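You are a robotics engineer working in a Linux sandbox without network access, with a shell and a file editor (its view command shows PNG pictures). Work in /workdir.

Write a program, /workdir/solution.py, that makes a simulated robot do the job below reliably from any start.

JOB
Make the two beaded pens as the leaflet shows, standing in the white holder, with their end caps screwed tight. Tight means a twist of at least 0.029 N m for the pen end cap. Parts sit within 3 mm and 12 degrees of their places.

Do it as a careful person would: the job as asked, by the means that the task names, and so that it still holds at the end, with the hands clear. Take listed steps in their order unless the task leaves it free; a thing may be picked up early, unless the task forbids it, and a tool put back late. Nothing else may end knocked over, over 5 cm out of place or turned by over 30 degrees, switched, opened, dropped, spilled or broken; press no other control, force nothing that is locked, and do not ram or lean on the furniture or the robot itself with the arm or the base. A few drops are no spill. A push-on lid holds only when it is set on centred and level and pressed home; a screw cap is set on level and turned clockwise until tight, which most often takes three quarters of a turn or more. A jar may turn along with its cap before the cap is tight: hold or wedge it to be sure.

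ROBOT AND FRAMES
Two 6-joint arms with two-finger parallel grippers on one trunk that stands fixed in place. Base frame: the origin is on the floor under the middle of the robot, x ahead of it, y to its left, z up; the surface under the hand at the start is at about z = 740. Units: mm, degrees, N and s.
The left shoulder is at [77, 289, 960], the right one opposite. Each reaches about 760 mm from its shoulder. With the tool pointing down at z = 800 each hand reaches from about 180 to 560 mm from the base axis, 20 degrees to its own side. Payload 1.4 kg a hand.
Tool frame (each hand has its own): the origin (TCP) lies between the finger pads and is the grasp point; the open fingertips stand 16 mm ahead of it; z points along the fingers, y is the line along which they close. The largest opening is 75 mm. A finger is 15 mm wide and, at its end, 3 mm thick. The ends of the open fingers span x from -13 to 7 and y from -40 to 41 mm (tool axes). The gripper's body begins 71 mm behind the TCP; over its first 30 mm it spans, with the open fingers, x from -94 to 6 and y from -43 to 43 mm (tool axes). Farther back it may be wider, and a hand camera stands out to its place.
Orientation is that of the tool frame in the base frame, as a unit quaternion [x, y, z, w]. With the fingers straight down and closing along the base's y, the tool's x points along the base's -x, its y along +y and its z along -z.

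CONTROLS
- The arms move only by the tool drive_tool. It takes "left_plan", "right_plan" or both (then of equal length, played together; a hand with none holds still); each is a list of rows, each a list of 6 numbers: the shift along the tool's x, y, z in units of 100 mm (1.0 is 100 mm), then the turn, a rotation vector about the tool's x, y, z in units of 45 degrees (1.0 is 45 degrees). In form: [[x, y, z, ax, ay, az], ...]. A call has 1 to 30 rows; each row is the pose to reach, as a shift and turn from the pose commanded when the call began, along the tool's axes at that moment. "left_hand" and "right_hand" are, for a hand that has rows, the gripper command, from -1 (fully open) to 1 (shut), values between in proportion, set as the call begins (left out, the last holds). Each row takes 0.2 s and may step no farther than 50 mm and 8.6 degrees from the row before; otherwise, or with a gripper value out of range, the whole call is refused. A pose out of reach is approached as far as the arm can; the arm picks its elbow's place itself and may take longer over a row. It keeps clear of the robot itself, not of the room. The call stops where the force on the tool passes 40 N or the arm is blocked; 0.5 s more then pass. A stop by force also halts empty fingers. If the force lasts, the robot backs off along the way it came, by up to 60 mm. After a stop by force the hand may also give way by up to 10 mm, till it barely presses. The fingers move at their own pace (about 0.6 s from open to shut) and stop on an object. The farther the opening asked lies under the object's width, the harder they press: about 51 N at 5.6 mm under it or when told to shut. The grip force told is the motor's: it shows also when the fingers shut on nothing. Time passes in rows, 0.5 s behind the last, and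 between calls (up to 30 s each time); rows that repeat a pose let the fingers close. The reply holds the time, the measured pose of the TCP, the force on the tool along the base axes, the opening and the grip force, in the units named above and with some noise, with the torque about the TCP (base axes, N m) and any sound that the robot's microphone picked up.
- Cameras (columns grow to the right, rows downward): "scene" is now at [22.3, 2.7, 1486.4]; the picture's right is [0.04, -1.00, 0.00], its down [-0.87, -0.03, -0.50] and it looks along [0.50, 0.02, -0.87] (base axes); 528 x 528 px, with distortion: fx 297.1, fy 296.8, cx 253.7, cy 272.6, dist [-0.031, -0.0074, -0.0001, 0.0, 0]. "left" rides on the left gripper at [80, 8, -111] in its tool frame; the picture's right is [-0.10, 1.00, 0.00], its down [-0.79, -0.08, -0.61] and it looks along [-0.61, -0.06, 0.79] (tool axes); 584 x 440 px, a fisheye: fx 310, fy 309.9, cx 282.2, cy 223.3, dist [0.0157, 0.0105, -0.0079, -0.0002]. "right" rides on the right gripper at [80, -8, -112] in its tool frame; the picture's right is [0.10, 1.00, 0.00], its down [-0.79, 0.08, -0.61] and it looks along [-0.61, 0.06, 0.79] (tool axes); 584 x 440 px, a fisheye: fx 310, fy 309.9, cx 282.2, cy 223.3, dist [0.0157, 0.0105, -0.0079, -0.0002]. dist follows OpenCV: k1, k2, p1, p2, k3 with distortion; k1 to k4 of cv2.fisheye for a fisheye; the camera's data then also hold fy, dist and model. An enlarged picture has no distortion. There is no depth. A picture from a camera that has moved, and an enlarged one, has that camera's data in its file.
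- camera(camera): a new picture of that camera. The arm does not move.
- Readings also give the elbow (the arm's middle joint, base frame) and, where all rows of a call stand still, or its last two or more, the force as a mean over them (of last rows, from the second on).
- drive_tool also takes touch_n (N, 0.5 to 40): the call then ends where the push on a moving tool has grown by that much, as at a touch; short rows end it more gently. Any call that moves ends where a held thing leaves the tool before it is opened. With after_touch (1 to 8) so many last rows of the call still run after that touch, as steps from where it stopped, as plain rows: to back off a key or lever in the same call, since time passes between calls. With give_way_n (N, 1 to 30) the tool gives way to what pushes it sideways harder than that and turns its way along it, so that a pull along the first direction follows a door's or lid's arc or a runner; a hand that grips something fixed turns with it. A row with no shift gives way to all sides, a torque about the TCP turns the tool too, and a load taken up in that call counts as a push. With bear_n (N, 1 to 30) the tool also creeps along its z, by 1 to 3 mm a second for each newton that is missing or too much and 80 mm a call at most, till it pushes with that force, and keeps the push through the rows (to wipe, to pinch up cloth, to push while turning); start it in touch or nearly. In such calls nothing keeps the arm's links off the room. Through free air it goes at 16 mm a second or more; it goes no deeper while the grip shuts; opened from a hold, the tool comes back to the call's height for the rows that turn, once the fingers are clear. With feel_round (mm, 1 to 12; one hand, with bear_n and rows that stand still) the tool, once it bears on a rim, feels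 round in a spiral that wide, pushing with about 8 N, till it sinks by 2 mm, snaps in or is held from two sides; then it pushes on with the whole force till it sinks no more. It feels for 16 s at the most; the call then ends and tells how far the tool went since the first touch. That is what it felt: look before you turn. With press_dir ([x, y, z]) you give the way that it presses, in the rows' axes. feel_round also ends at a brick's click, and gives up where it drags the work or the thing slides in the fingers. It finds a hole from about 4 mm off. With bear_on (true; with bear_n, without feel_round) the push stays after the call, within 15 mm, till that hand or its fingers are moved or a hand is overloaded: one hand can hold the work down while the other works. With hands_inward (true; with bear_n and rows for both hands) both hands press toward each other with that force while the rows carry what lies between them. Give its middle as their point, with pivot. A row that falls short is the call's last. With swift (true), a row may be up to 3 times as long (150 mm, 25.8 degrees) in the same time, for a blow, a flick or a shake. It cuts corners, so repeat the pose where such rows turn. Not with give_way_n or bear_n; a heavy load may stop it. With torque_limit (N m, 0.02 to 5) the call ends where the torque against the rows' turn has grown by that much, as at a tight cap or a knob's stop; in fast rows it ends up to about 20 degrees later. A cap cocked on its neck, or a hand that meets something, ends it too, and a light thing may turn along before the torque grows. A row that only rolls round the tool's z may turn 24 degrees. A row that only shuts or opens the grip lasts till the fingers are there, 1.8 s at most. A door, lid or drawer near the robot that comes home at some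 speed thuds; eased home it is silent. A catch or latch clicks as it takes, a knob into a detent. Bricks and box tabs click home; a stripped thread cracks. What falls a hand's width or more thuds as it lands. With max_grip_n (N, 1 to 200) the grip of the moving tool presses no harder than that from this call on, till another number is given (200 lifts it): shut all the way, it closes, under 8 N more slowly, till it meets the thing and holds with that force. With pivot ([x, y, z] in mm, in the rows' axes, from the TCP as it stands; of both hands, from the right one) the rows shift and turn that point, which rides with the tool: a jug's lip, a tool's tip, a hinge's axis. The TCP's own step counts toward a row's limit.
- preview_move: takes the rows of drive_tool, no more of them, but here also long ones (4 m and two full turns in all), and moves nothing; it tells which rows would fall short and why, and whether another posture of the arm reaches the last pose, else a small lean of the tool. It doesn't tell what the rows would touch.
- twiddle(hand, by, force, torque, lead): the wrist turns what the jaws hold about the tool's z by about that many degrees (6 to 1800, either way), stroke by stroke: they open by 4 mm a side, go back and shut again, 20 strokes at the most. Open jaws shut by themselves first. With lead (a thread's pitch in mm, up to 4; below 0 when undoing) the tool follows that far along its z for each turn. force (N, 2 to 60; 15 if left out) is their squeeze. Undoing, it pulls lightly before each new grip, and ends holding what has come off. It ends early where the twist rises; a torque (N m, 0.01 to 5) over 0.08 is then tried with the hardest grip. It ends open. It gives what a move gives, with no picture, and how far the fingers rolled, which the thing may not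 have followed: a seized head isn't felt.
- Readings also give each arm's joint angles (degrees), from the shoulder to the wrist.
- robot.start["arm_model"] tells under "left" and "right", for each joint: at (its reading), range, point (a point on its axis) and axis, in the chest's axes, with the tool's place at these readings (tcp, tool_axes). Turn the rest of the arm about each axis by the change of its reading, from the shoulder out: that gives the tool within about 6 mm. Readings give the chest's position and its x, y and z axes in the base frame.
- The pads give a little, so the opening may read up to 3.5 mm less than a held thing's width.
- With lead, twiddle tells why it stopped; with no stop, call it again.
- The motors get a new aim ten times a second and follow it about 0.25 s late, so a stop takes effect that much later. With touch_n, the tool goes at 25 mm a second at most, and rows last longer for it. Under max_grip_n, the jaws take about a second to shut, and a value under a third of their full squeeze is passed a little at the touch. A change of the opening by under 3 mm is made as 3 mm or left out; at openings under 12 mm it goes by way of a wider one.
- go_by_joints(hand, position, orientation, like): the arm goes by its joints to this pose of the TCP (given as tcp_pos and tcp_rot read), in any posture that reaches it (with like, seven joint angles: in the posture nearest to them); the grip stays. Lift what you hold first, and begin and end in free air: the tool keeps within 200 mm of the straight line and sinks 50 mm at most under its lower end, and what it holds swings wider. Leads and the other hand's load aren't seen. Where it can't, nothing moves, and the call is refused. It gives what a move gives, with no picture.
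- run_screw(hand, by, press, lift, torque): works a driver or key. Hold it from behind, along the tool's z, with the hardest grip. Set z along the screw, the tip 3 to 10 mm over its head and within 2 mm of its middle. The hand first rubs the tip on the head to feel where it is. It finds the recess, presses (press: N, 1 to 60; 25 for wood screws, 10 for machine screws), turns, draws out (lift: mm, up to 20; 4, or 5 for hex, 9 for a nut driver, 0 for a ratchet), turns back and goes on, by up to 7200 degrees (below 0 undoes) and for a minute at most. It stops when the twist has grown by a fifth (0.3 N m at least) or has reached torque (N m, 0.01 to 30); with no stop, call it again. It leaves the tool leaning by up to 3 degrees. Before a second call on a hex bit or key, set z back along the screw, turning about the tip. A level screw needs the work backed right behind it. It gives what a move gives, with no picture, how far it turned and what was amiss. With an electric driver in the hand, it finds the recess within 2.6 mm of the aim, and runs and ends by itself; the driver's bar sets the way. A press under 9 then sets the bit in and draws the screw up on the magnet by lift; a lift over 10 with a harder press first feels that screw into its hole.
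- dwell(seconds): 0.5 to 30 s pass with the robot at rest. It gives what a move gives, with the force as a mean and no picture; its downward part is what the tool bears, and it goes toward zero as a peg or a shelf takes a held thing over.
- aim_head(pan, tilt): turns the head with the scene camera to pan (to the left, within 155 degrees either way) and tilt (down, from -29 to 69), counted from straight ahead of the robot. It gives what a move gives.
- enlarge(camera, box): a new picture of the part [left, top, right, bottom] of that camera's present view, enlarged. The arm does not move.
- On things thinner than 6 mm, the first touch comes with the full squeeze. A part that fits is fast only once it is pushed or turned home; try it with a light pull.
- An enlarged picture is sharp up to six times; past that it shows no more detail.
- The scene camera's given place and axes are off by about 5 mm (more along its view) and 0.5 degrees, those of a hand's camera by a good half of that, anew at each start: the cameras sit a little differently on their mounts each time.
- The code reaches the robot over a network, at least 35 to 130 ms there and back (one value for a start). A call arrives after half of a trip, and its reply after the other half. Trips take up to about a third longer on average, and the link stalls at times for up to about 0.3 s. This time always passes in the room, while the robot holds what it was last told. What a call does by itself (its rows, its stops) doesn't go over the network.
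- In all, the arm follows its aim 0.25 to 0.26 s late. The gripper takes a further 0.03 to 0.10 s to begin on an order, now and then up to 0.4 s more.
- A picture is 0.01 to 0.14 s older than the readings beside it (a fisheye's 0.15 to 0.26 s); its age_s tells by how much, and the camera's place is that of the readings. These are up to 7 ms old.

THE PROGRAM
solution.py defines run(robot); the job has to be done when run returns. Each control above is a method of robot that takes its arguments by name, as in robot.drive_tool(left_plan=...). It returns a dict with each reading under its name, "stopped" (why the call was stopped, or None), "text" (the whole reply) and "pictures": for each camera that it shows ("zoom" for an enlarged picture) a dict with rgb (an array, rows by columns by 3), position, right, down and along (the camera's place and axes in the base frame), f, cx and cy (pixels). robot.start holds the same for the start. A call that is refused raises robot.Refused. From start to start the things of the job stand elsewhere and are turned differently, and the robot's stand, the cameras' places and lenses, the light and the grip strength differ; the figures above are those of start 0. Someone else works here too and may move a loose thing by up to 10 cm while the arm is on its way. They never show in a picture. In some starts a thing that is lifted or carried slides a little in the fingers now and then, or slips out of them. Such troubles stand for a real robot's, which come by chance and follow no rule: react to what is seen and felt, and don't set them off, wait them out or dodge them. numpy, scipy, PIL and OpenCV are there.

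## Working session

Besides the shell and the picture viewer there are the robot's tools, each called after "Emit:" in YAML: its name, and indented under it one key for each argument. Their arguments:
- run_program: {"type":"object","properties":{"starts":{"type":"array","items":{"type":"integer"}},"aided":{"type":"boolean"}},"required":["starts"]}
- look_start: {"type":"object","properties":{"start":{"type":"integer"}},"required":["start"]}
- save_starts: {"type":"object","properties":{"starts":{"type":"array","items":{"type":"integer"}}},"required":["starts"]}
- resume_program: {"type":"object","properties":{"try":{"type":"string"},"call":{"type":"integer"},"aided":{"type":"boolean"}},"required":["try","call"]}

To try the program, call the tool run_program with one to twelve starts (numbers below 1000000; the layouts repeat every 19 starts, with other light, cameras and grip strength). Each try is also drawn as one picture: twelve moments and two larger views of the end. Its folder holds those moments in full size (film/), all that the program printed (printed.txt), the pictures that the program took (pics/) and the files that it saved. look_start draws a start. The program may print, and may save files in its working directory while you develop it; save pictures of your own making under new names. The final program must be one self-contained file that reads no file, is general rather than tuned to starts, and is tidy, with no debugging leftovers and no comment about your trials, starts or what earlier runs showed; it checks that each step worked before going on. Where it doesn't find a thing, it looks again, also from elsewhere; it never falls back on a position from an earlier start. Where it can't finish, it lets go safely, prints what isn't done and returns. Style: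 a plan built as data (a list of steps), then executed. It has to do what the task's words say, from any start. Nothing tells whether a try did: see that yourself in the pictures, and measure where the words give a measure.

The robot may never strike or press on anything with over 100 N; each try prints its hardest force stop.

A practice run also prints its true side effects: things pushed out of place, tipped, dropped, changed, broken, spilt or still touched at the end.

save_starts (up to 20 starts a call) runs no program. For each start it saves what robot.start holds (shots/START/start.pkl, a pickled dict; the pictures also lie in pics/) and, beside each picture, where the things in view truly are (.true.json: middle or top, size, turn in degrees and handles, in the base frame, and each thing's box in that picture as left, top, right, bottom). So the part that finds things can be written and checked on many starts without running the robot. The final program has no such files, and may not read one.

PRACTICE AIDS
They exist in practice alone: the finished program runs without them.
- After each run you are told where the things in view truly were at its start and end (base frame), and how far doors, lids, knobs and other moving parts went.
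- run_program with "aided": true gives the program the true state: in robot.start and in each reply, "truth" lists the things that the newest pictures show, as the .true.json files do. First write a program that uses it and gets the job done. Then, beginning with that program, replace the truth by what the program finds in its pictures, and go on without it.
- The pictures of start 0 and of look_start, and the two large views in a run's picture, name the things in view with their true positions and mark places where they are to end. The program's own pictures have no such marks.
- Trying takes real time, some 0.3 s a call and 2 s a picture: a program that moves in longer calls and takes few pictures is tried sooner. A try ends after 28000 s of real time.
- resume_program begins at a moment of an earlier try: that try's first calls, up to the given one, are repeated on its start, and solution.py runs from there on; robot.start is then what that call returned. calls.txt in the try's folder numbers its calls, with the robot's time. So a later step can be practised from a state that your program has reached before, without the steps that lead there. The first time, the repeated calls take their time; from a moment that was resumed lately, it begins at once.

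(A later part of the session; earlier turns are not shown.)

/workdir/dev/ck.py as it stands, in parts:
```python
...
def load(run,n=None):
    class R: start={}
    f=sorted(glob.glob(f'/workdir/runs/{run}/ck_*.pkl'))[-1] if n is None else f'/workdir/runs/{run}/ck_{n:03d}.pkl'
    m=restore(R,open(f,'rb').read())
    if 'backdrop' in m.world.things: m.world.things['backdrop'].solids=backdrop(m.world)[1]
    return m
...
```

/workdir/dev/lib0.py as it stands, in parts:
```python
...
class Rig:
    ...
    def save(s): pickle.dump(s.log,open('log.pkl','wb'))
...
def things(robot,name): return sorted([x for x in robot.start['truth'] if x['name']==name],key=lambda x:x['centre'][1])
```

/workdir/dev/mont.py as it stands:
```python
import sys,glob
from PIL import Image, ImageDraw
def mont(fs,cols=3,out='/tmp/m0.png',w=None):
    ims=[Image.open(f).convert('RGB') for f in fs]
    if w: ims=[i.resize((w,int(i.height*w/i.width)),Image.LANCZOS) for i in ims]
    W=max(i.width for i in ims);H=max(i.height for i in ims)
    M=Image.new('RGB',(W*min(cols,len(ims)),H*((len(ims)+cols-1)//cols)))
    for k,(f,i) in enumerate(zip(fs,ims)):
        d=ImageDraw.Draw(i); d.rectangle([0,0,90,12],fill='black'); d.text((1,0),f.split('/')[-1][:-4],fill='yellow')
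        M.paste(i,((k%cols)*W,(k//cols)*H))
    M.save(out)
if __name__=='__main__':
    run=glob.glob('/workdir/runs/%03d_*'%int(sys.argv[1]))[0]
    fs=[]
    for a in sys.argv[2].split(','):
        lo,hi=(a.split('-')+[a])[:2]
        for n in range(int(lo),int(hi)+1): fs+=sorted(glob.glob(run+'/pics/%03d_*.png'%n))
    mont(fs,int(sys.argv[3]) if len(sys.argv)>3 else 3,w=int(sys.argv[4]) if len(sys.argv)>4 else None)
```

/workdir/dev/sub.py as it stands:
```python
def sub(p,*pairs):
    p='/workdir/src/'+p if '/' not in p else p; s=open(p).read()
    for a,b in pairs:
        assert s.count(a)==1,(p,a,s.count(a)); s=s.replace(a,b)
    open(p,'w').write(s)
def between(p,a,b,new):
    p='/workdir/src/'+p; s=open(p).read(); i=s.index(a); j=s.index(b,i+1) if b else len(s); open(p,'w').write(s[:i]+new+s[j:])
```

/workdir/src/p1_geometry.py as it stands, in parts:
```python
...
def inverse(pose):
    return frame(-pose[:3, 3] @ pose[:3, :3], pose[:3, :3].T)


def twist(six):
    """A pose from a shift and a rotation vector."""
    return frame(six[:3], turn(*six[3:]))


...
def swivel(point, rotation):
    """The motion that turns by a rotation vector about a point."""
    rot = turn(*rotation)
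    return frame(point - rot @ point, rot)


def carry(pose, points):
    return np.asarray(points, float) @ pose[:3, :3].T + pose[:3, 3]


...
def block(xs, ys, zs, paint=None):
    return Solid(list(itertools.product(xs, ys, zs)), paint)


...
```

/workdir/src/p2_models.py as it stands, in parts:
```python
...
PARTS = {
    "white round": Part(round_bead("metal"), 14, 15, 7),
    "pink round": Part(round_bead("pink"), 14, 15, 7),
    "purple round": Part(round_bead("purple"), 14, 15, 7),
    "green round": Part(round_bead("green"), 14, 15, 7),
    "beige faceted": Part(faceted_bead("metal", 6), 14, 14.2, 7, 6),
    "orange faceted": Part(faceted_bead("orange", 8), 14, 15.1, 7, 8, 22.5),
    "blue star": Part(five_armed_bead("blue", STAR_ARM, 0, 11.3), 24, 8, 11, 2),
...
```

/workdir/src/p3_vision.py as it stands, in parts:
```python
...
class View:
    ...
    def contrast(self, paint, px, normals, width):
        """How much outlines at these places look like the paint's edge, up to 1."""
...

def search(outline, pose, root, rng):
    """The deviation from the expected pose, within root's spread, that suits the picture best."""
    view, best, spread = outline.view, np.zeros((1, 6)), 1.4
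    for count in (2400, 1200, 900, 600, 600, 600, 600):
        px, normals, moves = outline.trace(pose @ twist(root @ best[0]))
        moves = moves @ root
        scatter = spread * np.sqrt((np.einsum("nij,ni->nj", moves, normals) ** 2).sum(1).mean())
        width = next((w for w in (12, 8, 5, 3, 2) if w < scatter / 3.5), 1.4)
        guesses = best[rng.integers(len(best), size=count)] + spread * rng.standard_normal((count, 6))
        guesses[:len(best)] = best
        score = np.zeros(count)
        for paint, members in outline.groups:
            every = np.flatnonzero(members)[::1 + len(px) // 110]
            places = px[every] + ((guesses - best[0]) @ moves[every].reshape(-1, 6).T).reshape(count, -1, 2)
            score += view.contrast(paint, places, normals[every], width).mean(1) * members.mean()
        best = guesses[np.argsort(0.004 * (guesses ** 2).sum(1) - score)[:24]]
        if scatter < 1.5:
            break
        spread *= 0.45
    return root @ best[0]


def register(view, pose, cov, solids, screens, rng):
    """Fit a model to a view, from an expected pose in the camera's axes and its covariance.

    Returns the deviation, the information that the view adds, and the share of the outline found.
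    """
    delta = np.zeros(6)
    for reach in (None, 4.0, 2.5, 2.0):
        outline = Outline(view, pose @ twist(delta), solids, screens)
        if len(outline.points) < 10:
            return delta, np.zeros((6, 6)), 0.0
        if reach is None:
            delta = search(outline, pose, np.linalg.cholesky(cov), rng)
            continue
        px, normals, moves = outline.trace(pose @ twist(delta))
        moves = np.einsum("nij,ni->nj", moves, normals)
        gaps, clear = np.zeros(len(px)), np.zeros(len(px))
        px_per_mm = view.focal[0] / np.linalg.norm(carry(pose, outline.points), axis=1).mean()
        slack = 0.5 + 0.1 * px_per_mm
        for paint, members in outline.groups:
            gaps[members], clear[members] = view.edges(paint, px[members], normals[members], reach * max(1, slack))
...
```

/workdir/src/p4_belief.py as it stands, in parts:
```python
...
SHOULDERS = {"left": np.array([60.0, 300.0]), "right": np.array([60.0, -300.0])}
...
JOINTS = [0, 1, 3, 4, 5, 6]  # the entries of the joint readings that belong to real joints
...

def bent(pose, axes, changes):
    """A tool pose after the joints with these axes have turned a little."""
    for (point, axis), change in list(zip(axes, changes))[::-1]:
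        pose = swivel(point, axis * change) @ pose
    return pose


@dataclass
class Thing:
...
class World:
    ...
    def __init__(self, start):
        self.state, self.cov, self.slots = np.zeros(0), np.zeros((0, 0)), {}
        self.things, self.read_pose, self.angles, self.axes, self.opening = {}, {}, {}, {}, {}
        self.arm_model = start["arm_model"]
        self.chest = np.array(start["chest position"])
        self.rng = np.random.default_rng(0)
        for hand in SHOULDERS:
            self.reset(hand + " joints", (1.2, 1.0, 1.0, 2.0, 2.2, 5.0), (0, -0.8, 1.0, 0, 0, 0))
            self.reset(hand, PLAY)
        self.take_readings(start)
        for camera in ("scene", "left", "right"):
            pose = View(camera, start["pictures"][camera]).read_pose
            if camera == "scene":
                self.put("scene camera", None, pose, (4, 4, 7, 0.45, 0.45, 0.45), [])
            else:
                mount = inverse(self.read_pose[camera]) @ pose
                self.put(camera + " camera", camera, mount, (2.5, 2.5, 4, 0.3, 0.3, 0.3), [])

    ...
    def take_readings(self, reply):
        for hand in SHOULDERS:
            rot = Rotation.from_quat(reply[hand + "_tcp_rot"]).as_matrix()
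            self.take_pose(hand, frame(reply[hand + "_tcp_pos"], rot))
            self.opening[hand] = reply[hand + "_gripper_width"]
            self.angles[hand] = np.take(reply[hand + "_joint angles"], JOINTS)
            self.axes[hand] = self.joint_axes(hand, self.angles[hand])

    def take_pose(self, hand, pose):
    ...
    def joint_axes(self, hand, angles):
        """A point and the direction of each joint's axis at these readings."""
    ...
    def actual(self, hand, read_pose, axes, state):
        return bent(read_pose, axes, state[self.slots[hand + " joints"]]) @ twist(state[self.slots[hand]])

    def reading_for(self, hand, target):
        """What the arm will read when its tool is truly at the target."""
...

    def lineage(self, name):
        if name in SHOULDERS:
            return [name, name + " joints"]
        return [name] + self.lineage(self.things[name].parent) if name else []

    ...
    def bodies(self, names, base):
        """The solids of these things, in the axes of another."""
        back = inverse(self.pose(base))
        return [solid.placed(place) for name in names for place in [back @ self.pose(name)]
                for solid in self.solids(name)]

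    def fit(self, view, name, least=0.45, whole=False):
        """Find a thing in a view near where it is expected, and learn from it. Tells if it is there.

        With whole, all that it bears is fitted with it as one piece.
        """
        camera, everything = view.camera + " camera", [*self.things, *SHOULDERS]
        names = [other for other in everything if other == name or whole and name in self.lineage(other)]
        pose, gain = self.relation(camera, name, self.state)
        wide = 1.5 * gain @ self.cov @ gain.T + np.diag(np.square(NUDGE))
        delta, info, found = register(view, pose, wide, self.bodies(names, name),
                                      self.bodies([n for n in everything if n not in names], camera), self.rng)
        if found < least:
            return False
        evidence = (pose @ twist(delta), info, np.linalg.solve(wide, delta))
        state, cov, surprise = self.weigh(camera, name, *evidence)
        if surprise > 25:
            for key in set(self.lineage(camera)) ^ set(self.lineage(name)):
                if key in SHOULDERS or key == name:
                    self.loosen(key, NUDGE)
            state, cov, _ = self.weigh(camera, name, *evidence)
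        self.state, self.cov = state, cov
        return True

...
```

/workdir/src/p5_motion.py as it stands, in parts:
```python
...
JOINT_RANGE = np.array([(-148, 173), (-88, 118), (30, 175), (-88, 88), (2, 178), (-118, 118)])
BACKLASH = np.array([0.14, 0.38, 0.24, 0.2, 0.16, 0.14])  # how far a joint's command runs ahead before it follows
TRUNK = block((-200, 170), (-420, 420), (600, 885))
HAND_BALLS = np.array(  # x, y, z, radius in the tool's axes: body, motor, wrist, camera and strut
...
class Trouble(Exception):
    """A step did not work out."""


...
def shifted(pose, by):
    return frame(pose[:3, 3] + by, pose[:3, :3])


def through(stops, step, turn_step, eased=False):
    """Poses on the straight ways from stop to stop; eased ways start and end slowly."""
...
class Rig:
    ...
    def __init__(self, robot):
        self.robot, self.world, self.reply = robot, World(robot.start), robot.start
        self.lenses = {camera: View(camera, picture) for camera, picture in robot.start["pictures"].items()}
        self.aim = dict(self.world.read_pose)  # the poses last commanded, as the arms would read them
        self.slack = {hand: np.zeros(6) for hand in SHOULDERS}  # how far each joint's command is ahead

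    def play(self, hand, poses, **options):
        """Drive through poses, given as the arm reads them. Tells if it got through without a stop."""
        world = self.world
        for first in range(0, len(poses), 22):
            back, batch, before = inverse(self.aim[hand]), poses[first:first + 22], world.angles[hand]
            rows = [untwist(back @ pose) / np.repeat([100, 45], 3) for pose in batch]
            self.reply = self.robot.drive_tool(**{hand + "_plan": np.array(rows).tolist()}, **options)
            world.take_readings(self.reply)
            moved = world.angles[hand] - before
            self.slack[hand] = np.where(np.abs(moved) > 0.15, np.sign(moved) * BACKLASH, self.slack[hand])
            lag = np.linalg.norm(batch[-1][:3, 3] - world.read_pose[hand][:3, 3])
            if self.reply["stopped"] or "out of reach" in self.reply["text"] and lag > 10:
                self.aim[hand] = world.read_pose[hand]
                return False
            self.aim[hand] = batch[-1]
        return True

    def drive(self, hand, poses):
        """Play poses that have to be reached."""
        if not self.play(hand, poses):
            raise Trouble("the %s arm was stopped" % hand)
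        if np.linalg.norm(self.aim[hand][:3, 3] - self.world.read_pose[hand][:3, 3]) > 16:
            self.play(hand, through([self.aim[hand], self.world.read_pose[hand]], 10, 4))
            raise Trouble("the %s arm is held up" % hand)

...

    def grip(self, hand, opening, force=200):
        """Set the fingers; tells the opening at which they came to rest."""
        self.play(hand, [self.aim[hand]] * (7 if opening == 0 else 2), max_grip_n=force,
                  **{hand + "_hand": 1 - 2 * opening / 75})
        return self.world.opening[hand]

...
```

```bash
cd /workdir; grep "^109" runs/021_start63/log.txt | cut -c100-; grep -h "max_grip_n': 15" runs/021_*/log.txt | sed 's/.* w //' | cut -d' ' -f1 | tr '\n' ' '; python3 - <<'E'
import sys,glob
sys.path.insert(0,'dev')
from mont import mont
fs=['runs/021_start61/ov_%03d.jpg'%n for n in (94,95)]+['runs/021_start65/ov_%03d.jpg'%n for n in (224,226,229)]+['runs/021_start63/ov_%03d.jpg'%n for n in (108,)]+['runs/021_start57/ov_%03d.jpg'%n for n in (171,172)]
mont(fs,4,w=480)
E
```

```text
-0.38 -0.07] 0.3 F [0.2, 0.1, 0.3] w 15.3 13.7  
12.9 14.6 13.0 14.5 7.7 13.9 13.6 13.5 15.3 12.9 14.7 13.9 14.5 7.9 13.5 13.4 14.7 7.3 12.8 10.9 13.4 7.1 14.5 12.8 10.9 
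```

View /tmp/m0.png

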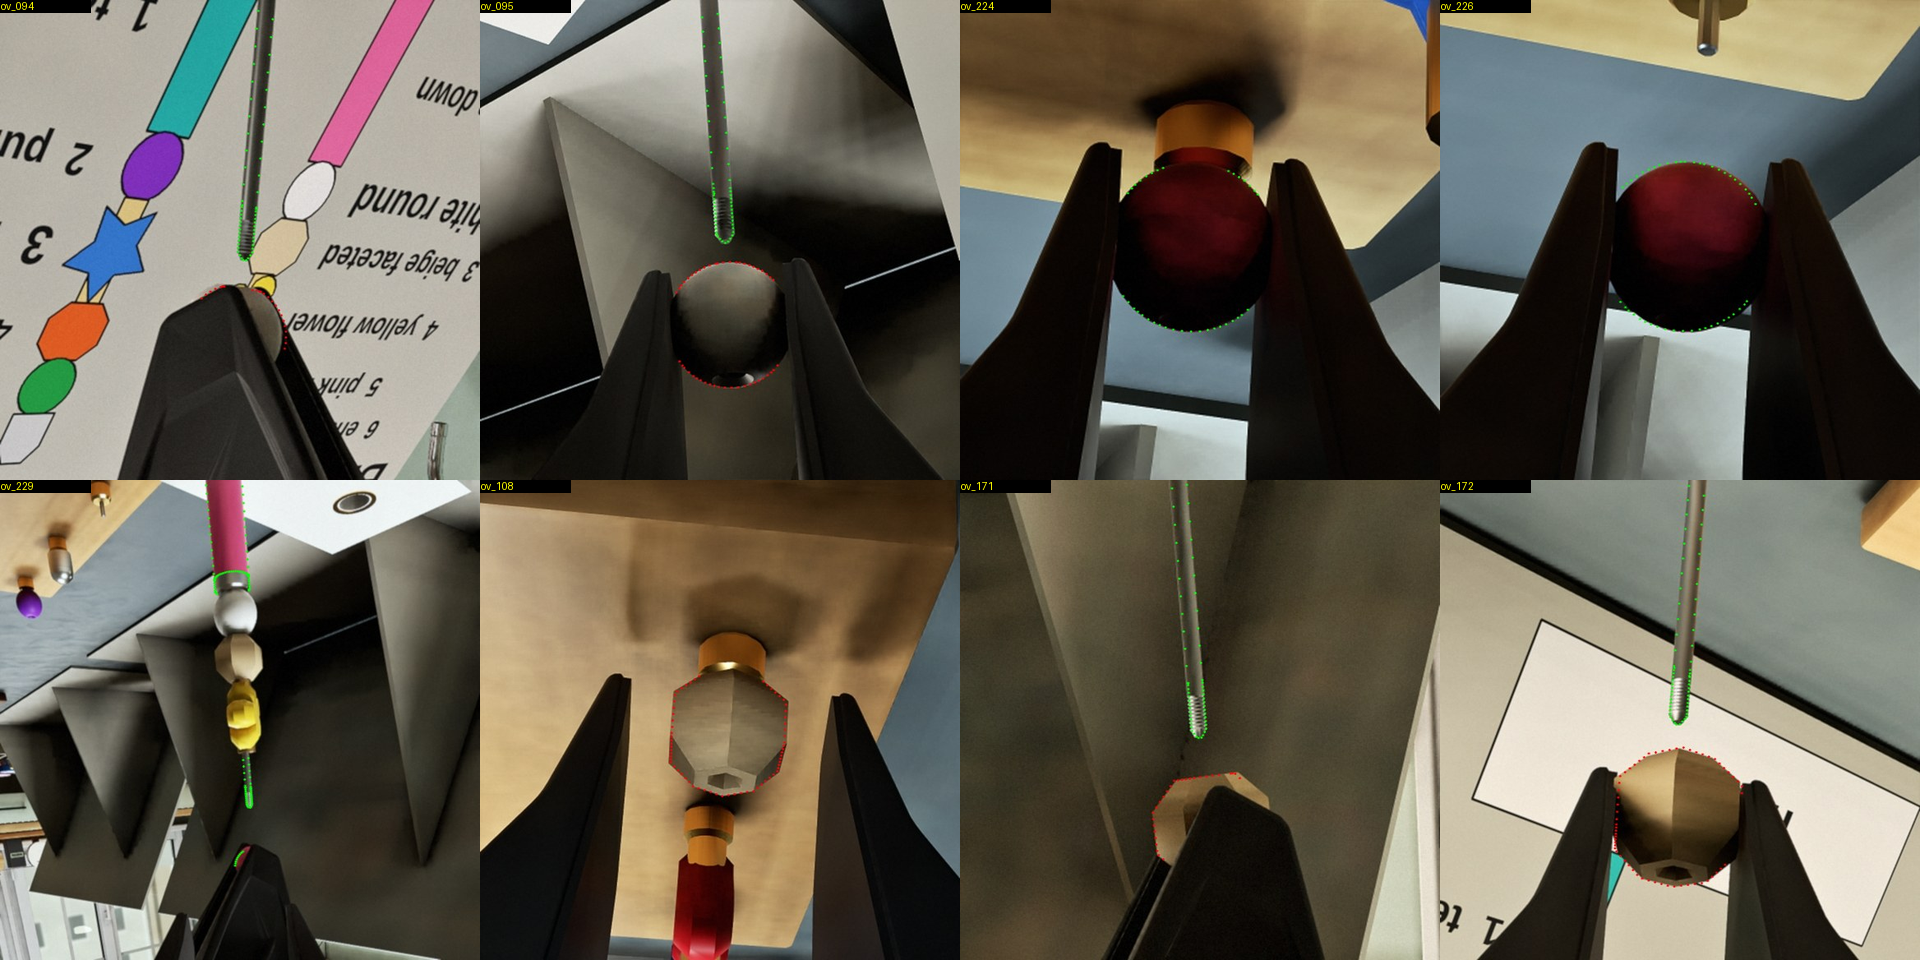

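```bash
cd /workdir; cat > /tmp/a.py <<'E'
import pickle,numpy as np
R=pickle.load(open('/workdir/runs/021_start70/rec.pkl','rb'))
L=open('/workdir/runs/021_start70/log.txt').read().split('\n')
for l in L:
    if 'torque_limit' in l:
        n=int(l.split()[0]); T=[R[k][2]['truth'] for k in range(n,min(n+12,len(R))) if R[k][2].get('truth') and R[k][2]['pictures']][0]
        caps=[t for t in T if t['name']=='pen end cap' and t['centre'][2]>850]; pens=[t for t in T if t['name']=='beadable pen' and t['centre'][2]>800]
        r=R[n][2]; h='left' if 'left_plan' in R[n][1] else 'right'
        print(l[:24],l[l.index('err'):l.index(' w ')+12],r[h+'_wrist_torque'],'STOP' if r['stopped'] else '',[(c['yaw'],c['foot_top_z'][0]) for c in caps],[(p['yaw'],p['tilt']) for p in pens])
E
python3 /tmp/a.py; grep -n "cheapest\|== tighten" runs/021_start70/log.txt | head
```

```text
340  458.3 play left 18  err [ 0.27 -1.49  3.86] 0.8 F [-2.3, 0.7, -1.1] w 10.3 59.2 [0.08, -0.11, 0.0]  [(154.0, 893.0)] [(-53.0, 2)]
347  473.9 play left 18  err [ 0.78 -0.12  4.08] 0.8 F [-2.4, 0.6, 0.2] w 10.3 59.4 [0.1, -0.08, 0.02]  [(72.0, 893.0)] [(-53.0, 2)]
355  491.1 play left 19  err [ 0.66 -0.11  2.72] 1.2 F [-1.6, 0.2, 0.6] w 10.7 58.1 [0.13, -0.04, 0.02]  [(-8.0, 893.0)] [(-53.0, 2)]
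363  507.4 play left 18  err [ 0.99 -1.26  3.66] 0.6 F [-1.5, 0.4, 0.2] w 10.9 59.4 [0.08, -0.07, 0.05]  [(-88.0, 893.0)] [(-53.0, 2)]
368  520.1 play left 18  err [ 0.94 -1.76  5.45] 0.8 F [-1.5, -0.1, -0.2] w 10.5 58.6 [0.14, -0.07, 0.02]  [(-168.0, 892.0)] [(-53.0, 2)]
375  535.2 play left 18  err [ 0.82 -0.31  3.3 ] 0.7 F [-4.8, 0.3, 0.2] w 10.3 59.0 [0.15, -0.08, 0.06]  [(113.0, 892.0)] [(-53.0, 2)]
381  550.5 play left 18  err [ 1.33 -0.85  2.48] 0.5 F [-2.1, -0.1, -0.2] w 10.3 59.3 [0.07, -0.13, 0.05]  [(28.0, 892.0)] [(-53.0, 2)]
388  566.0 play left 19  err [ 1.29 -1.64  4.08] 0.9 F [-0.2, -0.8, 1.4] w 10.7 59.2 [0.1, -0.05, 0.02]  [(-53.0, 892.0)] [(-53.0, 2)]
393  578.9 play left 18  err [ 1.44 -0.58  3.54] 0.6 F [-1.6, -0.3, 0.1] w 10.7 59.0 [0.08, -0.06, 0.0]  [(-133.0, 892.0)] [(-52.0, 2)]
403  597.1 play left 19  err [ 1.04 -1.79  5.94] 0.8 F [-2.1, 0.5, 1.1] w 10.1 58.7 [0.08, -0.03, 0.01]  [(156.0, 892.0)] [(-52.0, 2)]
410  612.7 play left 19  err [ 0.95 -0.64  4.44] 1.0 F [-2.0, 0.4, -0.4] w 10.3 59.2 [0.11, -0.08, 0.0]  [(72.0, 892.0)] [(-51.0, 2)]
415  625.6 play left 18  err [ 1.42 -0.48  6.13] 0.7 F [-2.5, 0.3, 1.4] w 10.7 58.8 [0.1, -0.06, 0.03]  [(-8.0, 892.0)] [(-51.0, 2)]
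420  638.3 play left 18  err [1.41 0.22 4.8 ] 1.1 F [-1.3, 0.5, 0.6] w 10.9 59.1 [0.1, -0.05, 0.03]  [(-88.0, 892.0)] [(-51.0, 2)]
425  653.1 play left 18  err [1.26 0.51 3.64] 0.9 F [-1.2, 0.9, -0.7] w 10.3 59.4 [0.07, -0.08, 0.03]  [(-158.0, 892.0)] [(-51.0, 2)]
430  666.4 play left 18  err [-0.39 -0.13  6.56] 16.0 F [1.5, -0.1, 1.0] w 10.3 58.7 [0.06, -0.04, -0.02] STOP [(135.0, 892.0)] [(-51.0, 2)]
435  675.4 play left 19  err [-4.51 -3.03  7.06] 67.8 F [-0.5, -0.5, 0.6] w 10.3 59.0 [0.07, -0.06, -0.03] STOP [(135.0, 892.0)] [(-51.0, 2)]
440  682.3 play left 18  err [-4.26 -2.73  9.24] 67.4 F [0.7, -0.4, 0.9] w 10.1 58.8 [0.04, -0.02, -0.01] STOP [(135.0, 891.0)] [(-51.0, 2)]
733 1078.6 play left 10  err [-0.72 -0.41  1.17] 0.6 F [-3.1, 2.0, 0.0] w 10.7 59.0 [0.05, -0.11, 0.0]  [(135.0, 891.0), (-119.0, 893.0)] [(-51.0, 2), (-37.0, 2)]
740 1090.8 play left 11  err [-1.61  0.29  1.77] 0.4 F [-2.1, 0.6, 0.0] w 10.3 59.4 [0.02, -0.02, 0.0]  [(135.0, 891.0), (-154.0, 893.0)] [(-51.0, 2), (-36.0, 2)]
747 1103.8 play left 11  err [-1.03 -0.31  2.31] 0.6 F [-2.9, 1.0, 0.4] w 10.1 59.0 [0.0, -0.09, 0.01]  [(135.0, 891.0), (166.0, 893.0)] [(-51.0, 2), (-36.0, 2)]
752 1113.0 play left 10  err [-1.05 -0.32  1.74] 0.7 F [-5.3, 1.7, -0.3] w 10.1 59.9 [0.05, -0.11, 0.06]  [(135.0, 891.0), (121.0, 893.0)] [(-51.0, 2), (-36.0, 2)]
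757 1123.4 play left 10  err [-0.9  -0.46  1.31] 0.7 F [-1.9, 0.1, 0.5] w 10.3 59.2 [0.01, -0.07, 0.03]  [(135.0, 891.0), (80.0, 893.0)] [(-51.0, 2), (-36.0, 2)]
765 1136.5 play left 10  err [-1.55  0.1   1.39] 0.7 F [-3.3, 1.3, 0.3] w 10.5 59.4 [0.07, -0.04, 0.0]  [(135.0, 891.0), (39.0, 893.0)] [(-51.0, 2), (-36.0, 2)]
771 1147.2 play left 10  err [-1.12 -0.9   1.15] 0.3 F [-2.9, 1.5, 0.4] w 10.7 59.0 [0.0, -0.11, 0.02]  [(135.0, 891.0), (-1.0, 893.0)] [(-51.0, 2), (-35.0, 2)]
779 1159.9 play left 10  err [-0.79  0.49  2.89] 0.4 F [-1.6, 0.5, 1.0] w 10.7 59.3 [0.06, -0.07, 0.01]  [(135.0, 891.0), (-40.0, 893.0)] [(-51.0, 2), (-35.0, 2)]
785 1170.8 play left 10  err [-0.96 -0.85  2.54] 0.5 F [3.6, -0.9, 2.2] w 10.7 58.9 [0.05, -0.06, 0.01]  [(135.0, 891.0), (-80.0, 893.0)] [(-51.0, 2), (-35.0, 2)]
790 1181.2 play left 10  err [-0.6  -0.78  1.35] 0.5 F [-3.4, 0.2, 0.0] w 10.7 58.3 [0.03, -0.09, 0.02]  [(135.0, 891.0), (-119.0, 892.0)] [(-51.0, 2), (-35.0, 2)]
795 1190.8 play left 10  err [-1.21 -1.31  1.33] 0.3 F [-4.1, 0.8, -0.5] w 10.3 58.5 [0.04, -0.05, -0.02]  [(135.0, 891.0), (-154.0, 892.0)] [(-51.0, 2), (-35.0, 2)]
800 1200.4 play left 10  err [-1.03 -0.17  1.29] 0.4 F [-5.9, 1.8, -0.6] w 10.1 58.6 [0.0, -0.12, 0.01]  [(135.0, 891.0), (167.0, 892.0)] [(-51.0, 2), (-35.0, 2)]
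806 1212.1 play left 11  err [-1.09 -0.24  1.58] 0.7 F [-2.8, 1.2, 0.2] w 10.3 60.1 [0.04, -0.06, 0.04]  [(135.0, 891.0), (123.0, 892.0)] [(-51.0, 2), (-34.0, 2)]
811 1221.3 play left 10  err [-0.7  -0.29  1.85] 0.5 F [-4.3, 0.9, 1.3] w 10.3 59.3 [0.03, -0.11, -0.01]  [(135.0, 891.0), (80.0, 892.0)] [(-51.0, 2), (-34.0, 2)]
818 1233.3 play left 10  err [-1.29 -0.87  2.79] 0.6 F [-2.8, 0.6, 0.1] w 10.3 58.8 [0.03, -0.11, 0.03]  [(135.0, 891.0), (34.0, 892.0)] [(-51.0, 2), (-34.0, 2)]
824 1244.3 play left 11  err [-1.1  -0.18  1.89] 0.4 F [-2.3, 0.5, 0.5] w 10.3 59.4 [0.01, -0.06, 0.01]  [(135.0, 891.0), (-10.0, 892.0)] [(-51.0, 2), (-34.0, 2)]
830 1255.1 play left 10  err [-0.97 -0.06  0.46] 0.4 F [1.0, -0.7, -0.1] w 10.5 58.9 [0.12, -0.03, 0.01]  [(135.0, 891.0), (-50.0, 892.0)] [(-51.0, 2), (-34.0, 2)]
837 1267.2 play left 10  err [-1.04  0.56  1.6 ] 0.3 F [-5.6, 1.2, -0.4] w 10.7 58.9 [0.02, -0.15, 0.04]  [(135.0, 891.0), (-90.0, 892.0)] [(-51.0, 2), (-34.0, 2)]
842 1276.6 play left 10  err [-1.   -0.38  0.6 ] 0.4 F [-4.6, 1.2, 0.2] w 10.7 58.9 [0.06, -0.08, -0.01]  [(135.0, 891.0), (-130.0, 892.0)] [(-51.0, 2), (-34.0, 2)]
849 1289.0 play left 10  err [-0.86 -0.25  2.18] 0.4 F [-3.6, 1.3, -0.4] w 10.7 59.2 [0.08, -0.03, 0.0]  [(135.0, 891.0), (-169.0, 892.0)] [(-51.0, 2), (-34.0, 2)]
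855 1299.5 play left 11  err [-1.22 -0.04  2.76] 0.9 F [-2.5, 0.4, -0.1] w 10.7 59.4 [0.02, -0.05, 0.05]  [(135.0, 891.0), (151.0, 892.0)] [(-51.0, 2), (-34.0, 2)]
860 1309.2 play left 10  err [-1.64 -2.17  2.32] 0.4 F [2.7, -1.0, 0.8] w 10.3 58.7 [0.04, -0.04, 0.0]  [(135.0, 891.0), (116.0, 892.0)] [(-51.0, 2), (-33.0, 2)]
866 1319.5 play left 10  err [-0.71 -0.33  3.4 ] 0.4 F [-2.2, 0.2, -0.3] w 10.1 59.3 [0.05, -0.03, 0.03]  [(135.0, 891.0), (77.0, 892.0)] [(-51.0, 2), (-33.0, 2)]
871 1328.8 play left 10  err [-0.8  -0.14  2.38] 0.7 F [-2.1, 0.4, 0.5] w 10.3 58.8 [0.07, -0.05, 0.01]  [(135.0, 891.0), (32.0, 892.0)] [(-51.0, 2), (-33.0, 2)]
876 1338.5 play left 10  err [-1.33 -0.99  2.63] 0.8 F [-2.8, 1.3, 0.3] w 10.1 59.1 [0.03, -0.06, 0.0]  [(135.0, 891.0), (-13.0, 892.0)] [(-51.0, 2), (-33.0, 2)]
881 1348.0 play left 10  err [-0.89  0.23  2.2 ] 0.5 F [-3.6, 0.9, 0.1] w 10.3 58.7 [0.07, -0.1, -0.02]  [(135.0, 891.0), (-55.0, 892.0)] [(-51.0, 2), (-33.0, 2)]
886 1357.7 play left 10  err [-0.66  0.    1.73] 0.6 F [-3.8, 0.3, 0.1] w 10.5 58.9 [0.09, -0.12, 0.05]  [(135.0, 891.0), (-94.0, 892.0)] [(-51.0, 2), (-33.0, 2)]
892 1370.1 play left 10  err [ 0.04 -0.54  3.59] 0.7 F [-0.6, -0.8, -0.1] w 10.7 58.7 [0.02, -0.07, 0.05]  [(135.0, 891.0), (-133.0, 892.0)] [(-51.0, 2), (-33.0, 1)]
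898 1379.0 play left 11  err [-6.29 -0.85  3.14] 29.8 F [1.2, -0.5, -0.1] w 10.7 59.3 [0.09, 0.02, 0.0] STOP [(135.0, 891.0), (-144.0, 892.0)] [(-51.0, 2), (-33.0, 1)]
904 1386.6 play left 10  err [-6.25 -1.22  5.71] 37.1 F [0.8, -0.4, 1.0] w 10.5 59.3 [0.11, 0.06, 0.01] STOP [(135.0, 891.0), (-149.0, 892.0)] [(-51.0, 2), (-33.0, 1)]
912 1396.2 play left 10  err [-5.91 -1.32  6.17] 34.9 F [1.8, -1.0, 0.2] w 10.3 58.8 [0.08, 0.04, -0.06] STOP [(135.0, 891.0), (-157.0, 891.0)] [(-51.0, 2), (-33.0, 2)]
476:303  396.3 == tighten left cap pink pen
1047:701 1029.1 == tighten right cap teal pen
```

Emit:
look_start:
  start: 65

```text
time_s: 0.0
left_tcp_pos: [286.1, 431.1, 995.3]
left_tcp_rot: [0.0, 1.0, 0.007, 0.004]
left_wrist_force: [0.8, 0.5, 0.5]
left_wrist_torque: [0.0, 0.02, -0.02]
left_gripper_width: 74.9
left_grip_force: 0.0
left_joint angles: [-25.6, 5.4, 0.0, 95.3, 78.5, 90.5, -25.5]
left_elbow: [101.0, 319.2, 1223.1]
right_tcp_pos: [324.0, -225.8, 970.4]
right_tcp_rot: [0.001, 1.0, 0.002, -0.001]
right_wrist_force: [0.6, 0.1, 0.5]
right_wrist_torque: [-0.01, -0.01, -0.03]
right_gripper_width: 74.9
right_grip_force: 0.1
right_joint angles: [13.4, 9.8, 0.0, 96.2, 74.1, 89.7, 13.5]
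right_elbow: [123.0, -285.0, 1219.8]
chest position: [0.0, 0.2, 960.0]
chest axes: [[1.0, 0.0, 0.0], [0.0, 1.0, 0.0], [0.0, 0.0, 1.0]]
head pan, tilt: [-9.0, 64.1]
pictures: runs/023_start65/pics/000_scene.png, runs/023_start65/pics/000_right.png, runs/023_start65/pics/000_left.png
```

```bash
cd /workdir; ls shots/8/pics shots/65 pics 2>/dev/null | head -20; python3 -c "
import json
d=json.load(open('shots/8/pics/000_scene.true.json')); print(d.keys()); print([t for t in d['things'] if 'holder' in t['name']])"
```

```text
pics:

shots/8/pics:
000_left.json
000_left.png
000_left.true.json
000_right.json
000_right.png
000_right.true.json
000_scene.json
000_scene.png
000_scene.true.json
dict_keys(['time_s', 'things'])
[{'name': 'pen holder', 'centre': [551.0, -87.0, 760.0], 'size': [150.0, 70.0, 40.0], 'yaw': -8.0, 'tilt': 0, 'foot_top_z': [740.0, 780.0], 'box': [274, 197, 304, 248]}]
```

```bash
cd /workdir; python3 - <<'E'
from PIL import Image
a=Image.open('runs/023_start65/pics/000_scene.png'); print(a.size)
s=a.size[0]/528
b=a.crop([int(v*s) for v in (120,90,420,330)]).resize((1200,960),Image.LANCZOS); b.save('/tmp/m0.png')
E
```

```text
(528, 528)
```

View /tmp/m0.png

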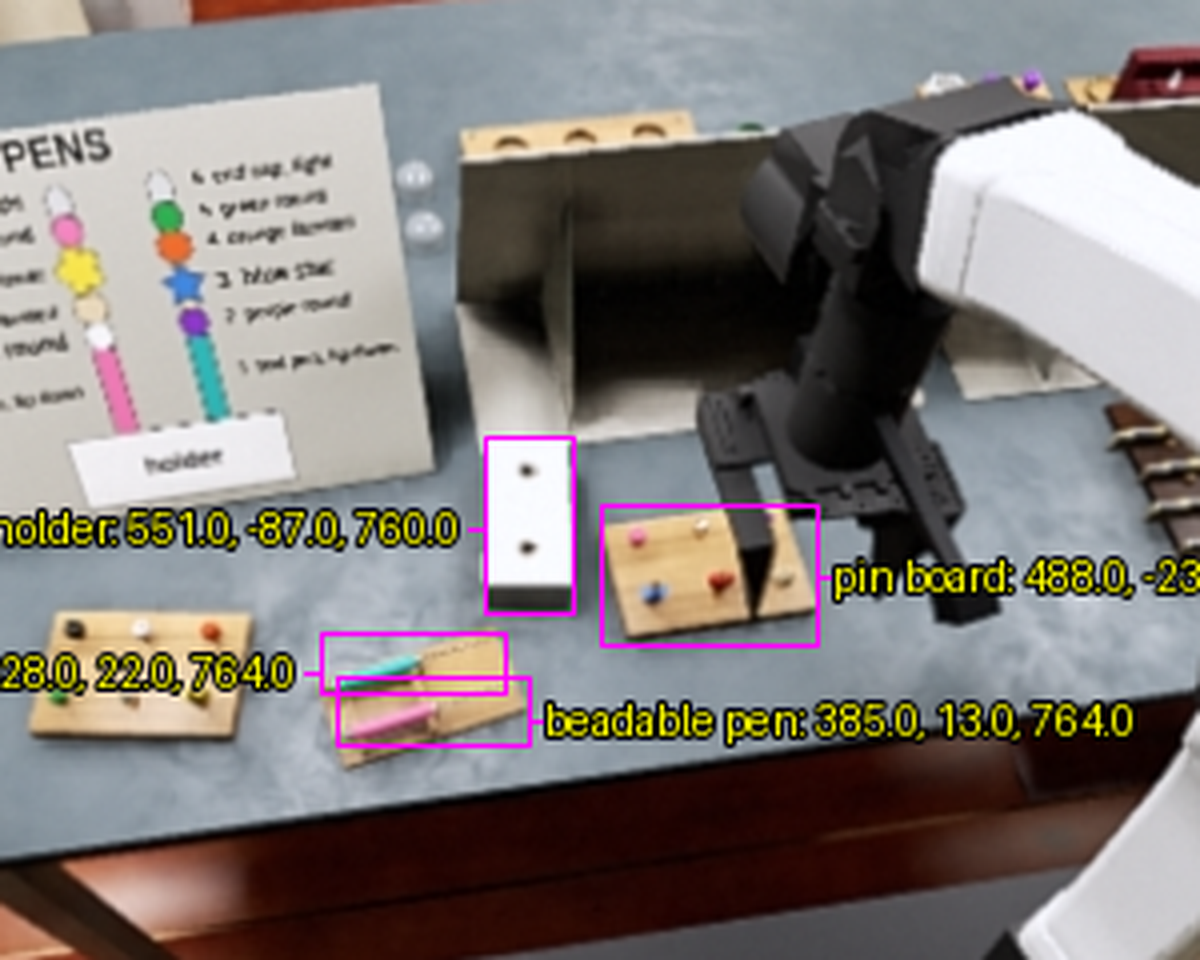

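```bash
cd /workdir; cp -r src /tmp/src_021; python3 - <<'E'
exec(open('dev/sub.py').read())
# ---- vision: a second search by plain edges
sub('p3_vision.py',
('def search(outline, pose, root, rng):\n    """The deviation from the expected pose, within root\'s spread, that suits the picture best."""',
 'def search(outline, pose, root, rng, painted):\n    """The deviation from the expected pose, within root\'s spread, that suits the paints or the plain edges best."""'),
("score += view.contrast(paint, places, normals[every], width).mean(1) * members.mean()",
 "score += view.contrast(paint if painted else None, places, normals[every], width).mean(1) * members.mean()"),
("def register(view, pose, cov, solids, screens, rng):","def register(view, pose, cov, solids, screens, rng, painted=True):"),
("np.linalg.cholesky(cov), rng)","np.linalg.cholesky(cov), rng, painted)"))
sub('p4_belief.py',
("""        delta, info, found = register(view, pose, wide, self.bodies(names, name),
                                      self.bodies([n for n in everything if n not in names], camera), self.rng)
""","""        task = (view, pose, wide, self.bodies(names, name),
                self.bodies([other for other in everything if other not in names], camera), self.rng)
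        delta, info, found = register(*task)
        if found < 0.7 and name in PARTS:  # shade may hide a paint
            plain = register(*task, painted=False)
            if plain[2] > max(0.7, found + 0.15):
                delta, info, found = plain
"""),
("""            self.angles[hand] = np.take(reply[hand + "_joint angles"], JOINTS)
            self.axes[hand] = self.joint_axes(hand, self.angles[hand])
""","""            self.axes[hand] = self.joint_axes(hand, np.take(reply[hand + "_joint angles"], JOINTS))
"""),
("self.things, self.read_pose, self.angles, self.axes, self.opening = {}, {}, {}, {}, {}","self.things, self.read_pose, self.axes, self.opening = {}, {}, {}, {}"),
("""def bent(pose, axes, changes):
    \"\"\"A tool pose after the joints with these axes have turned a little.\"\"\"
    for (point, axis), change in list(zip(axes, changes))[::-1]:
        pose = swivel(point, axis * change) @ pose
    return pose


""",""),
("""        return bent(read_pose, axes, state[self.slots[hand + " joints"]]) @ twist(state[self.slots[hand]])
""","""        \"\"\"Where the tool truly is at a reading, with the joints' axes as they lie then.\"\"\"
        pose = read_pose @ twist(state[self.slots[hand]])
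        for (point, axis), error in list(zip(axes, state[self.slots[hand + " joints"]]))[::-1]:
            pose = swivel(point, axis * error) @ pose
        return pose
"""),
("""    def lineage(self, name):""","""    def borne(self, name):
        \"\"\"The things that a hand holds or a pen bears.\"\"\"
        return [other for other, thing in self.things.items() if thing.parent == name and thing.solids]

    def lineage(self, name):"""))
sub('p2_models.py',('6), 14, 14.2, 7, 6)','6), 14, 15.5, 7, 6)'),('8), 14, 15.1, 7, 8, 22.5)','8), 14, 15.5, 7, 8, 22.5)'))
sub('p5_motion.py',
("BACKLASH = np.array([0.14, 0.38, 0.24, 0.2, 0.16, 0.14])  # how far a joint's command runs ahead before it follows\n",""),
("        self.slack = {hand: np.zeros(6) for hand in SHOULDERS}  # how far each joint's command is ahead\n",""),
("back, batch, before = inverse(self.aim[hand]), poses[first:first + 22], world.angles[hand]","back, batch = inverse(self.aim[hand]), poses[first:first + 24]"),
("range(0, len(poses), 22)","range(0, len(poses), 24)"),
("""            moved = world.angles[hand] - before
            self.slack[hand] = np.where(np.abs(moved) > 0.15, np.sign(moved) * BACKLASH, self.slack[hand])
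""",""),
("[self.aim[hand]] * (7 if opening == 0 else 2)","[self.aim[hand]] * (3 if opening == 0 else 1)"),
("""    \"\"\"A step did not work out.\"\"\"
""","""    \"\"\"A step did not work out; missing names a thing that was not where it should be.\"\"\"

    def __init__(self, text, missing=None):
        super().__init__(text)
        self.missing = missing
"""))
between('p5_motion.py','    def drive(self','    def grip(self','''    def drive(self, hand, poses, **options):
        """Play poses that have to be reached, with what the hand holds."""
        through_it = self.play(hand, poses, **options)
        for name in self.world.borne(hand):
            if self.world.opening[hand] < EMPTY:
                raise Trouble("the %s slipped out" % name, name)
        if not through_it:
            raise Trouble("the %s arm was stopped" % hand)
        if np.linalg.norm(self.aim[hand][:3, 3] - self.world.read_pose[hand][:3, 3]) > 18:
            raise Trouble("the %s arm is held up" % hand)

    def move(self, hand, *targets, step=45, turn_step=7):
        """Go straight from target to target and come to rest."""
        stops = [self.aim[hand]] + [self.world.reading_for(hand, target) for target in targets]
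        self.drive(hand, through(stops, step, turn_step, eased=True) + stops[-1:])

    def nudge(self, hand, by, step=3):
        """Shift the command slowly."""
        end = shifted(self.aim[hand], by)
        self.drive(hand, through([self.aim[hand], end], step, 7) + [end])

    def creep(self, hand, point, goal, axes, within, step=12, tries=5):
        """Bring a point that rides with the hand to the goal, within bounds along the axes. Tells if it got there.

        The joints stick and every move scatters, so only what is clearly off is corrected.
        """
        local = carry(inverse(self.world.pose(hand)), point)
        for count in range(tries + 1):
            miss = (goal - self.world.point(hand, local)) @ axes
            if count == tries or (np.abs(miss) < within).all():
                return (np.abs(miss) < within).all()
            self.nudge(hand, axes @ np.clip(miss * (2 * np.abs(miss) > within), -step, step))

''')
sub('p5_motion.py',("TRUNK = block(","EMPTY = 0.6  # an opening under which the fingers hold nothing\nTRUNK = block("))
E
grep -n "angles\|bent" src/*.py | head -20
```

```text
src/p1_geometry.py:135:    angles = np.radians(spin + np.arange(sides) * 360 / sides)
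src/p1_geometry.py:137:                  for r, z in profile for a in angles], paint)
src/p3_vision.py:37:            bent = angle * (1 + q * (k[0] + q * (k[1] + q * (k[2] + q * k[3]))))
src/p3_vision.py:39:            bent = np.tan(np.minimum(angle, 1.5))
src/p3_vision.py:41:                q = np.minimum(bent, 1.6) ** 2
src/p3_vision.py:42:                bent = bent * (1 + q * (k[0] + q * k[1]))
src/p3_vision.py:43:        return self.centre + self.focal * points[..., :2] * (bent / r)[..., None]
src/p4_belief.py:14:def joint_angles(hand, pose):
src/p4_belief.py:15:    """The six joint angles for a tool pose, or None where it is out of reach."""
src/p4_belief.py:29:    angles = np.degrees([shoulder, elbow, np.pi + pitch - shoulder - elbow, np.pi / 2 + side * lean, side * roll])
src/p4_belief.py:30:    return np.r_[-side * heading(reach), angles]
src/p4_belief.py:101:            self.axes[hand] = self.joint_axes(hand, np.take(reply[hand + "_joint angles"], JOINTS))
src/p4_belief.py:110:    def joint_axes(self, hand, angles):
src/p4_belief.py:113:        for k, angle in zip(JOINTS, angles):
src/p4_belief.py:130:            angles = joint_angles(hand, pose)
src/p4_belief.py:131:            if angles is not None:
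src/p4_belief.py:132:                pose = target @ inverse(self.actual(hand, pose, self.joint_axes(hand, angles), self.state)) @ pose
src/p5_motion.py:27:    angles = joint_angles(hand, pose)
src/p5_motion.py:28:    return -90 if angles is None else min((angles - JOINT_RANGE[:, 0]).min(), (JOINT_RANGE[:, 1] - angles).min())
src/p5_motion.py:57:    angles = joint_angles(hand, pose)
```

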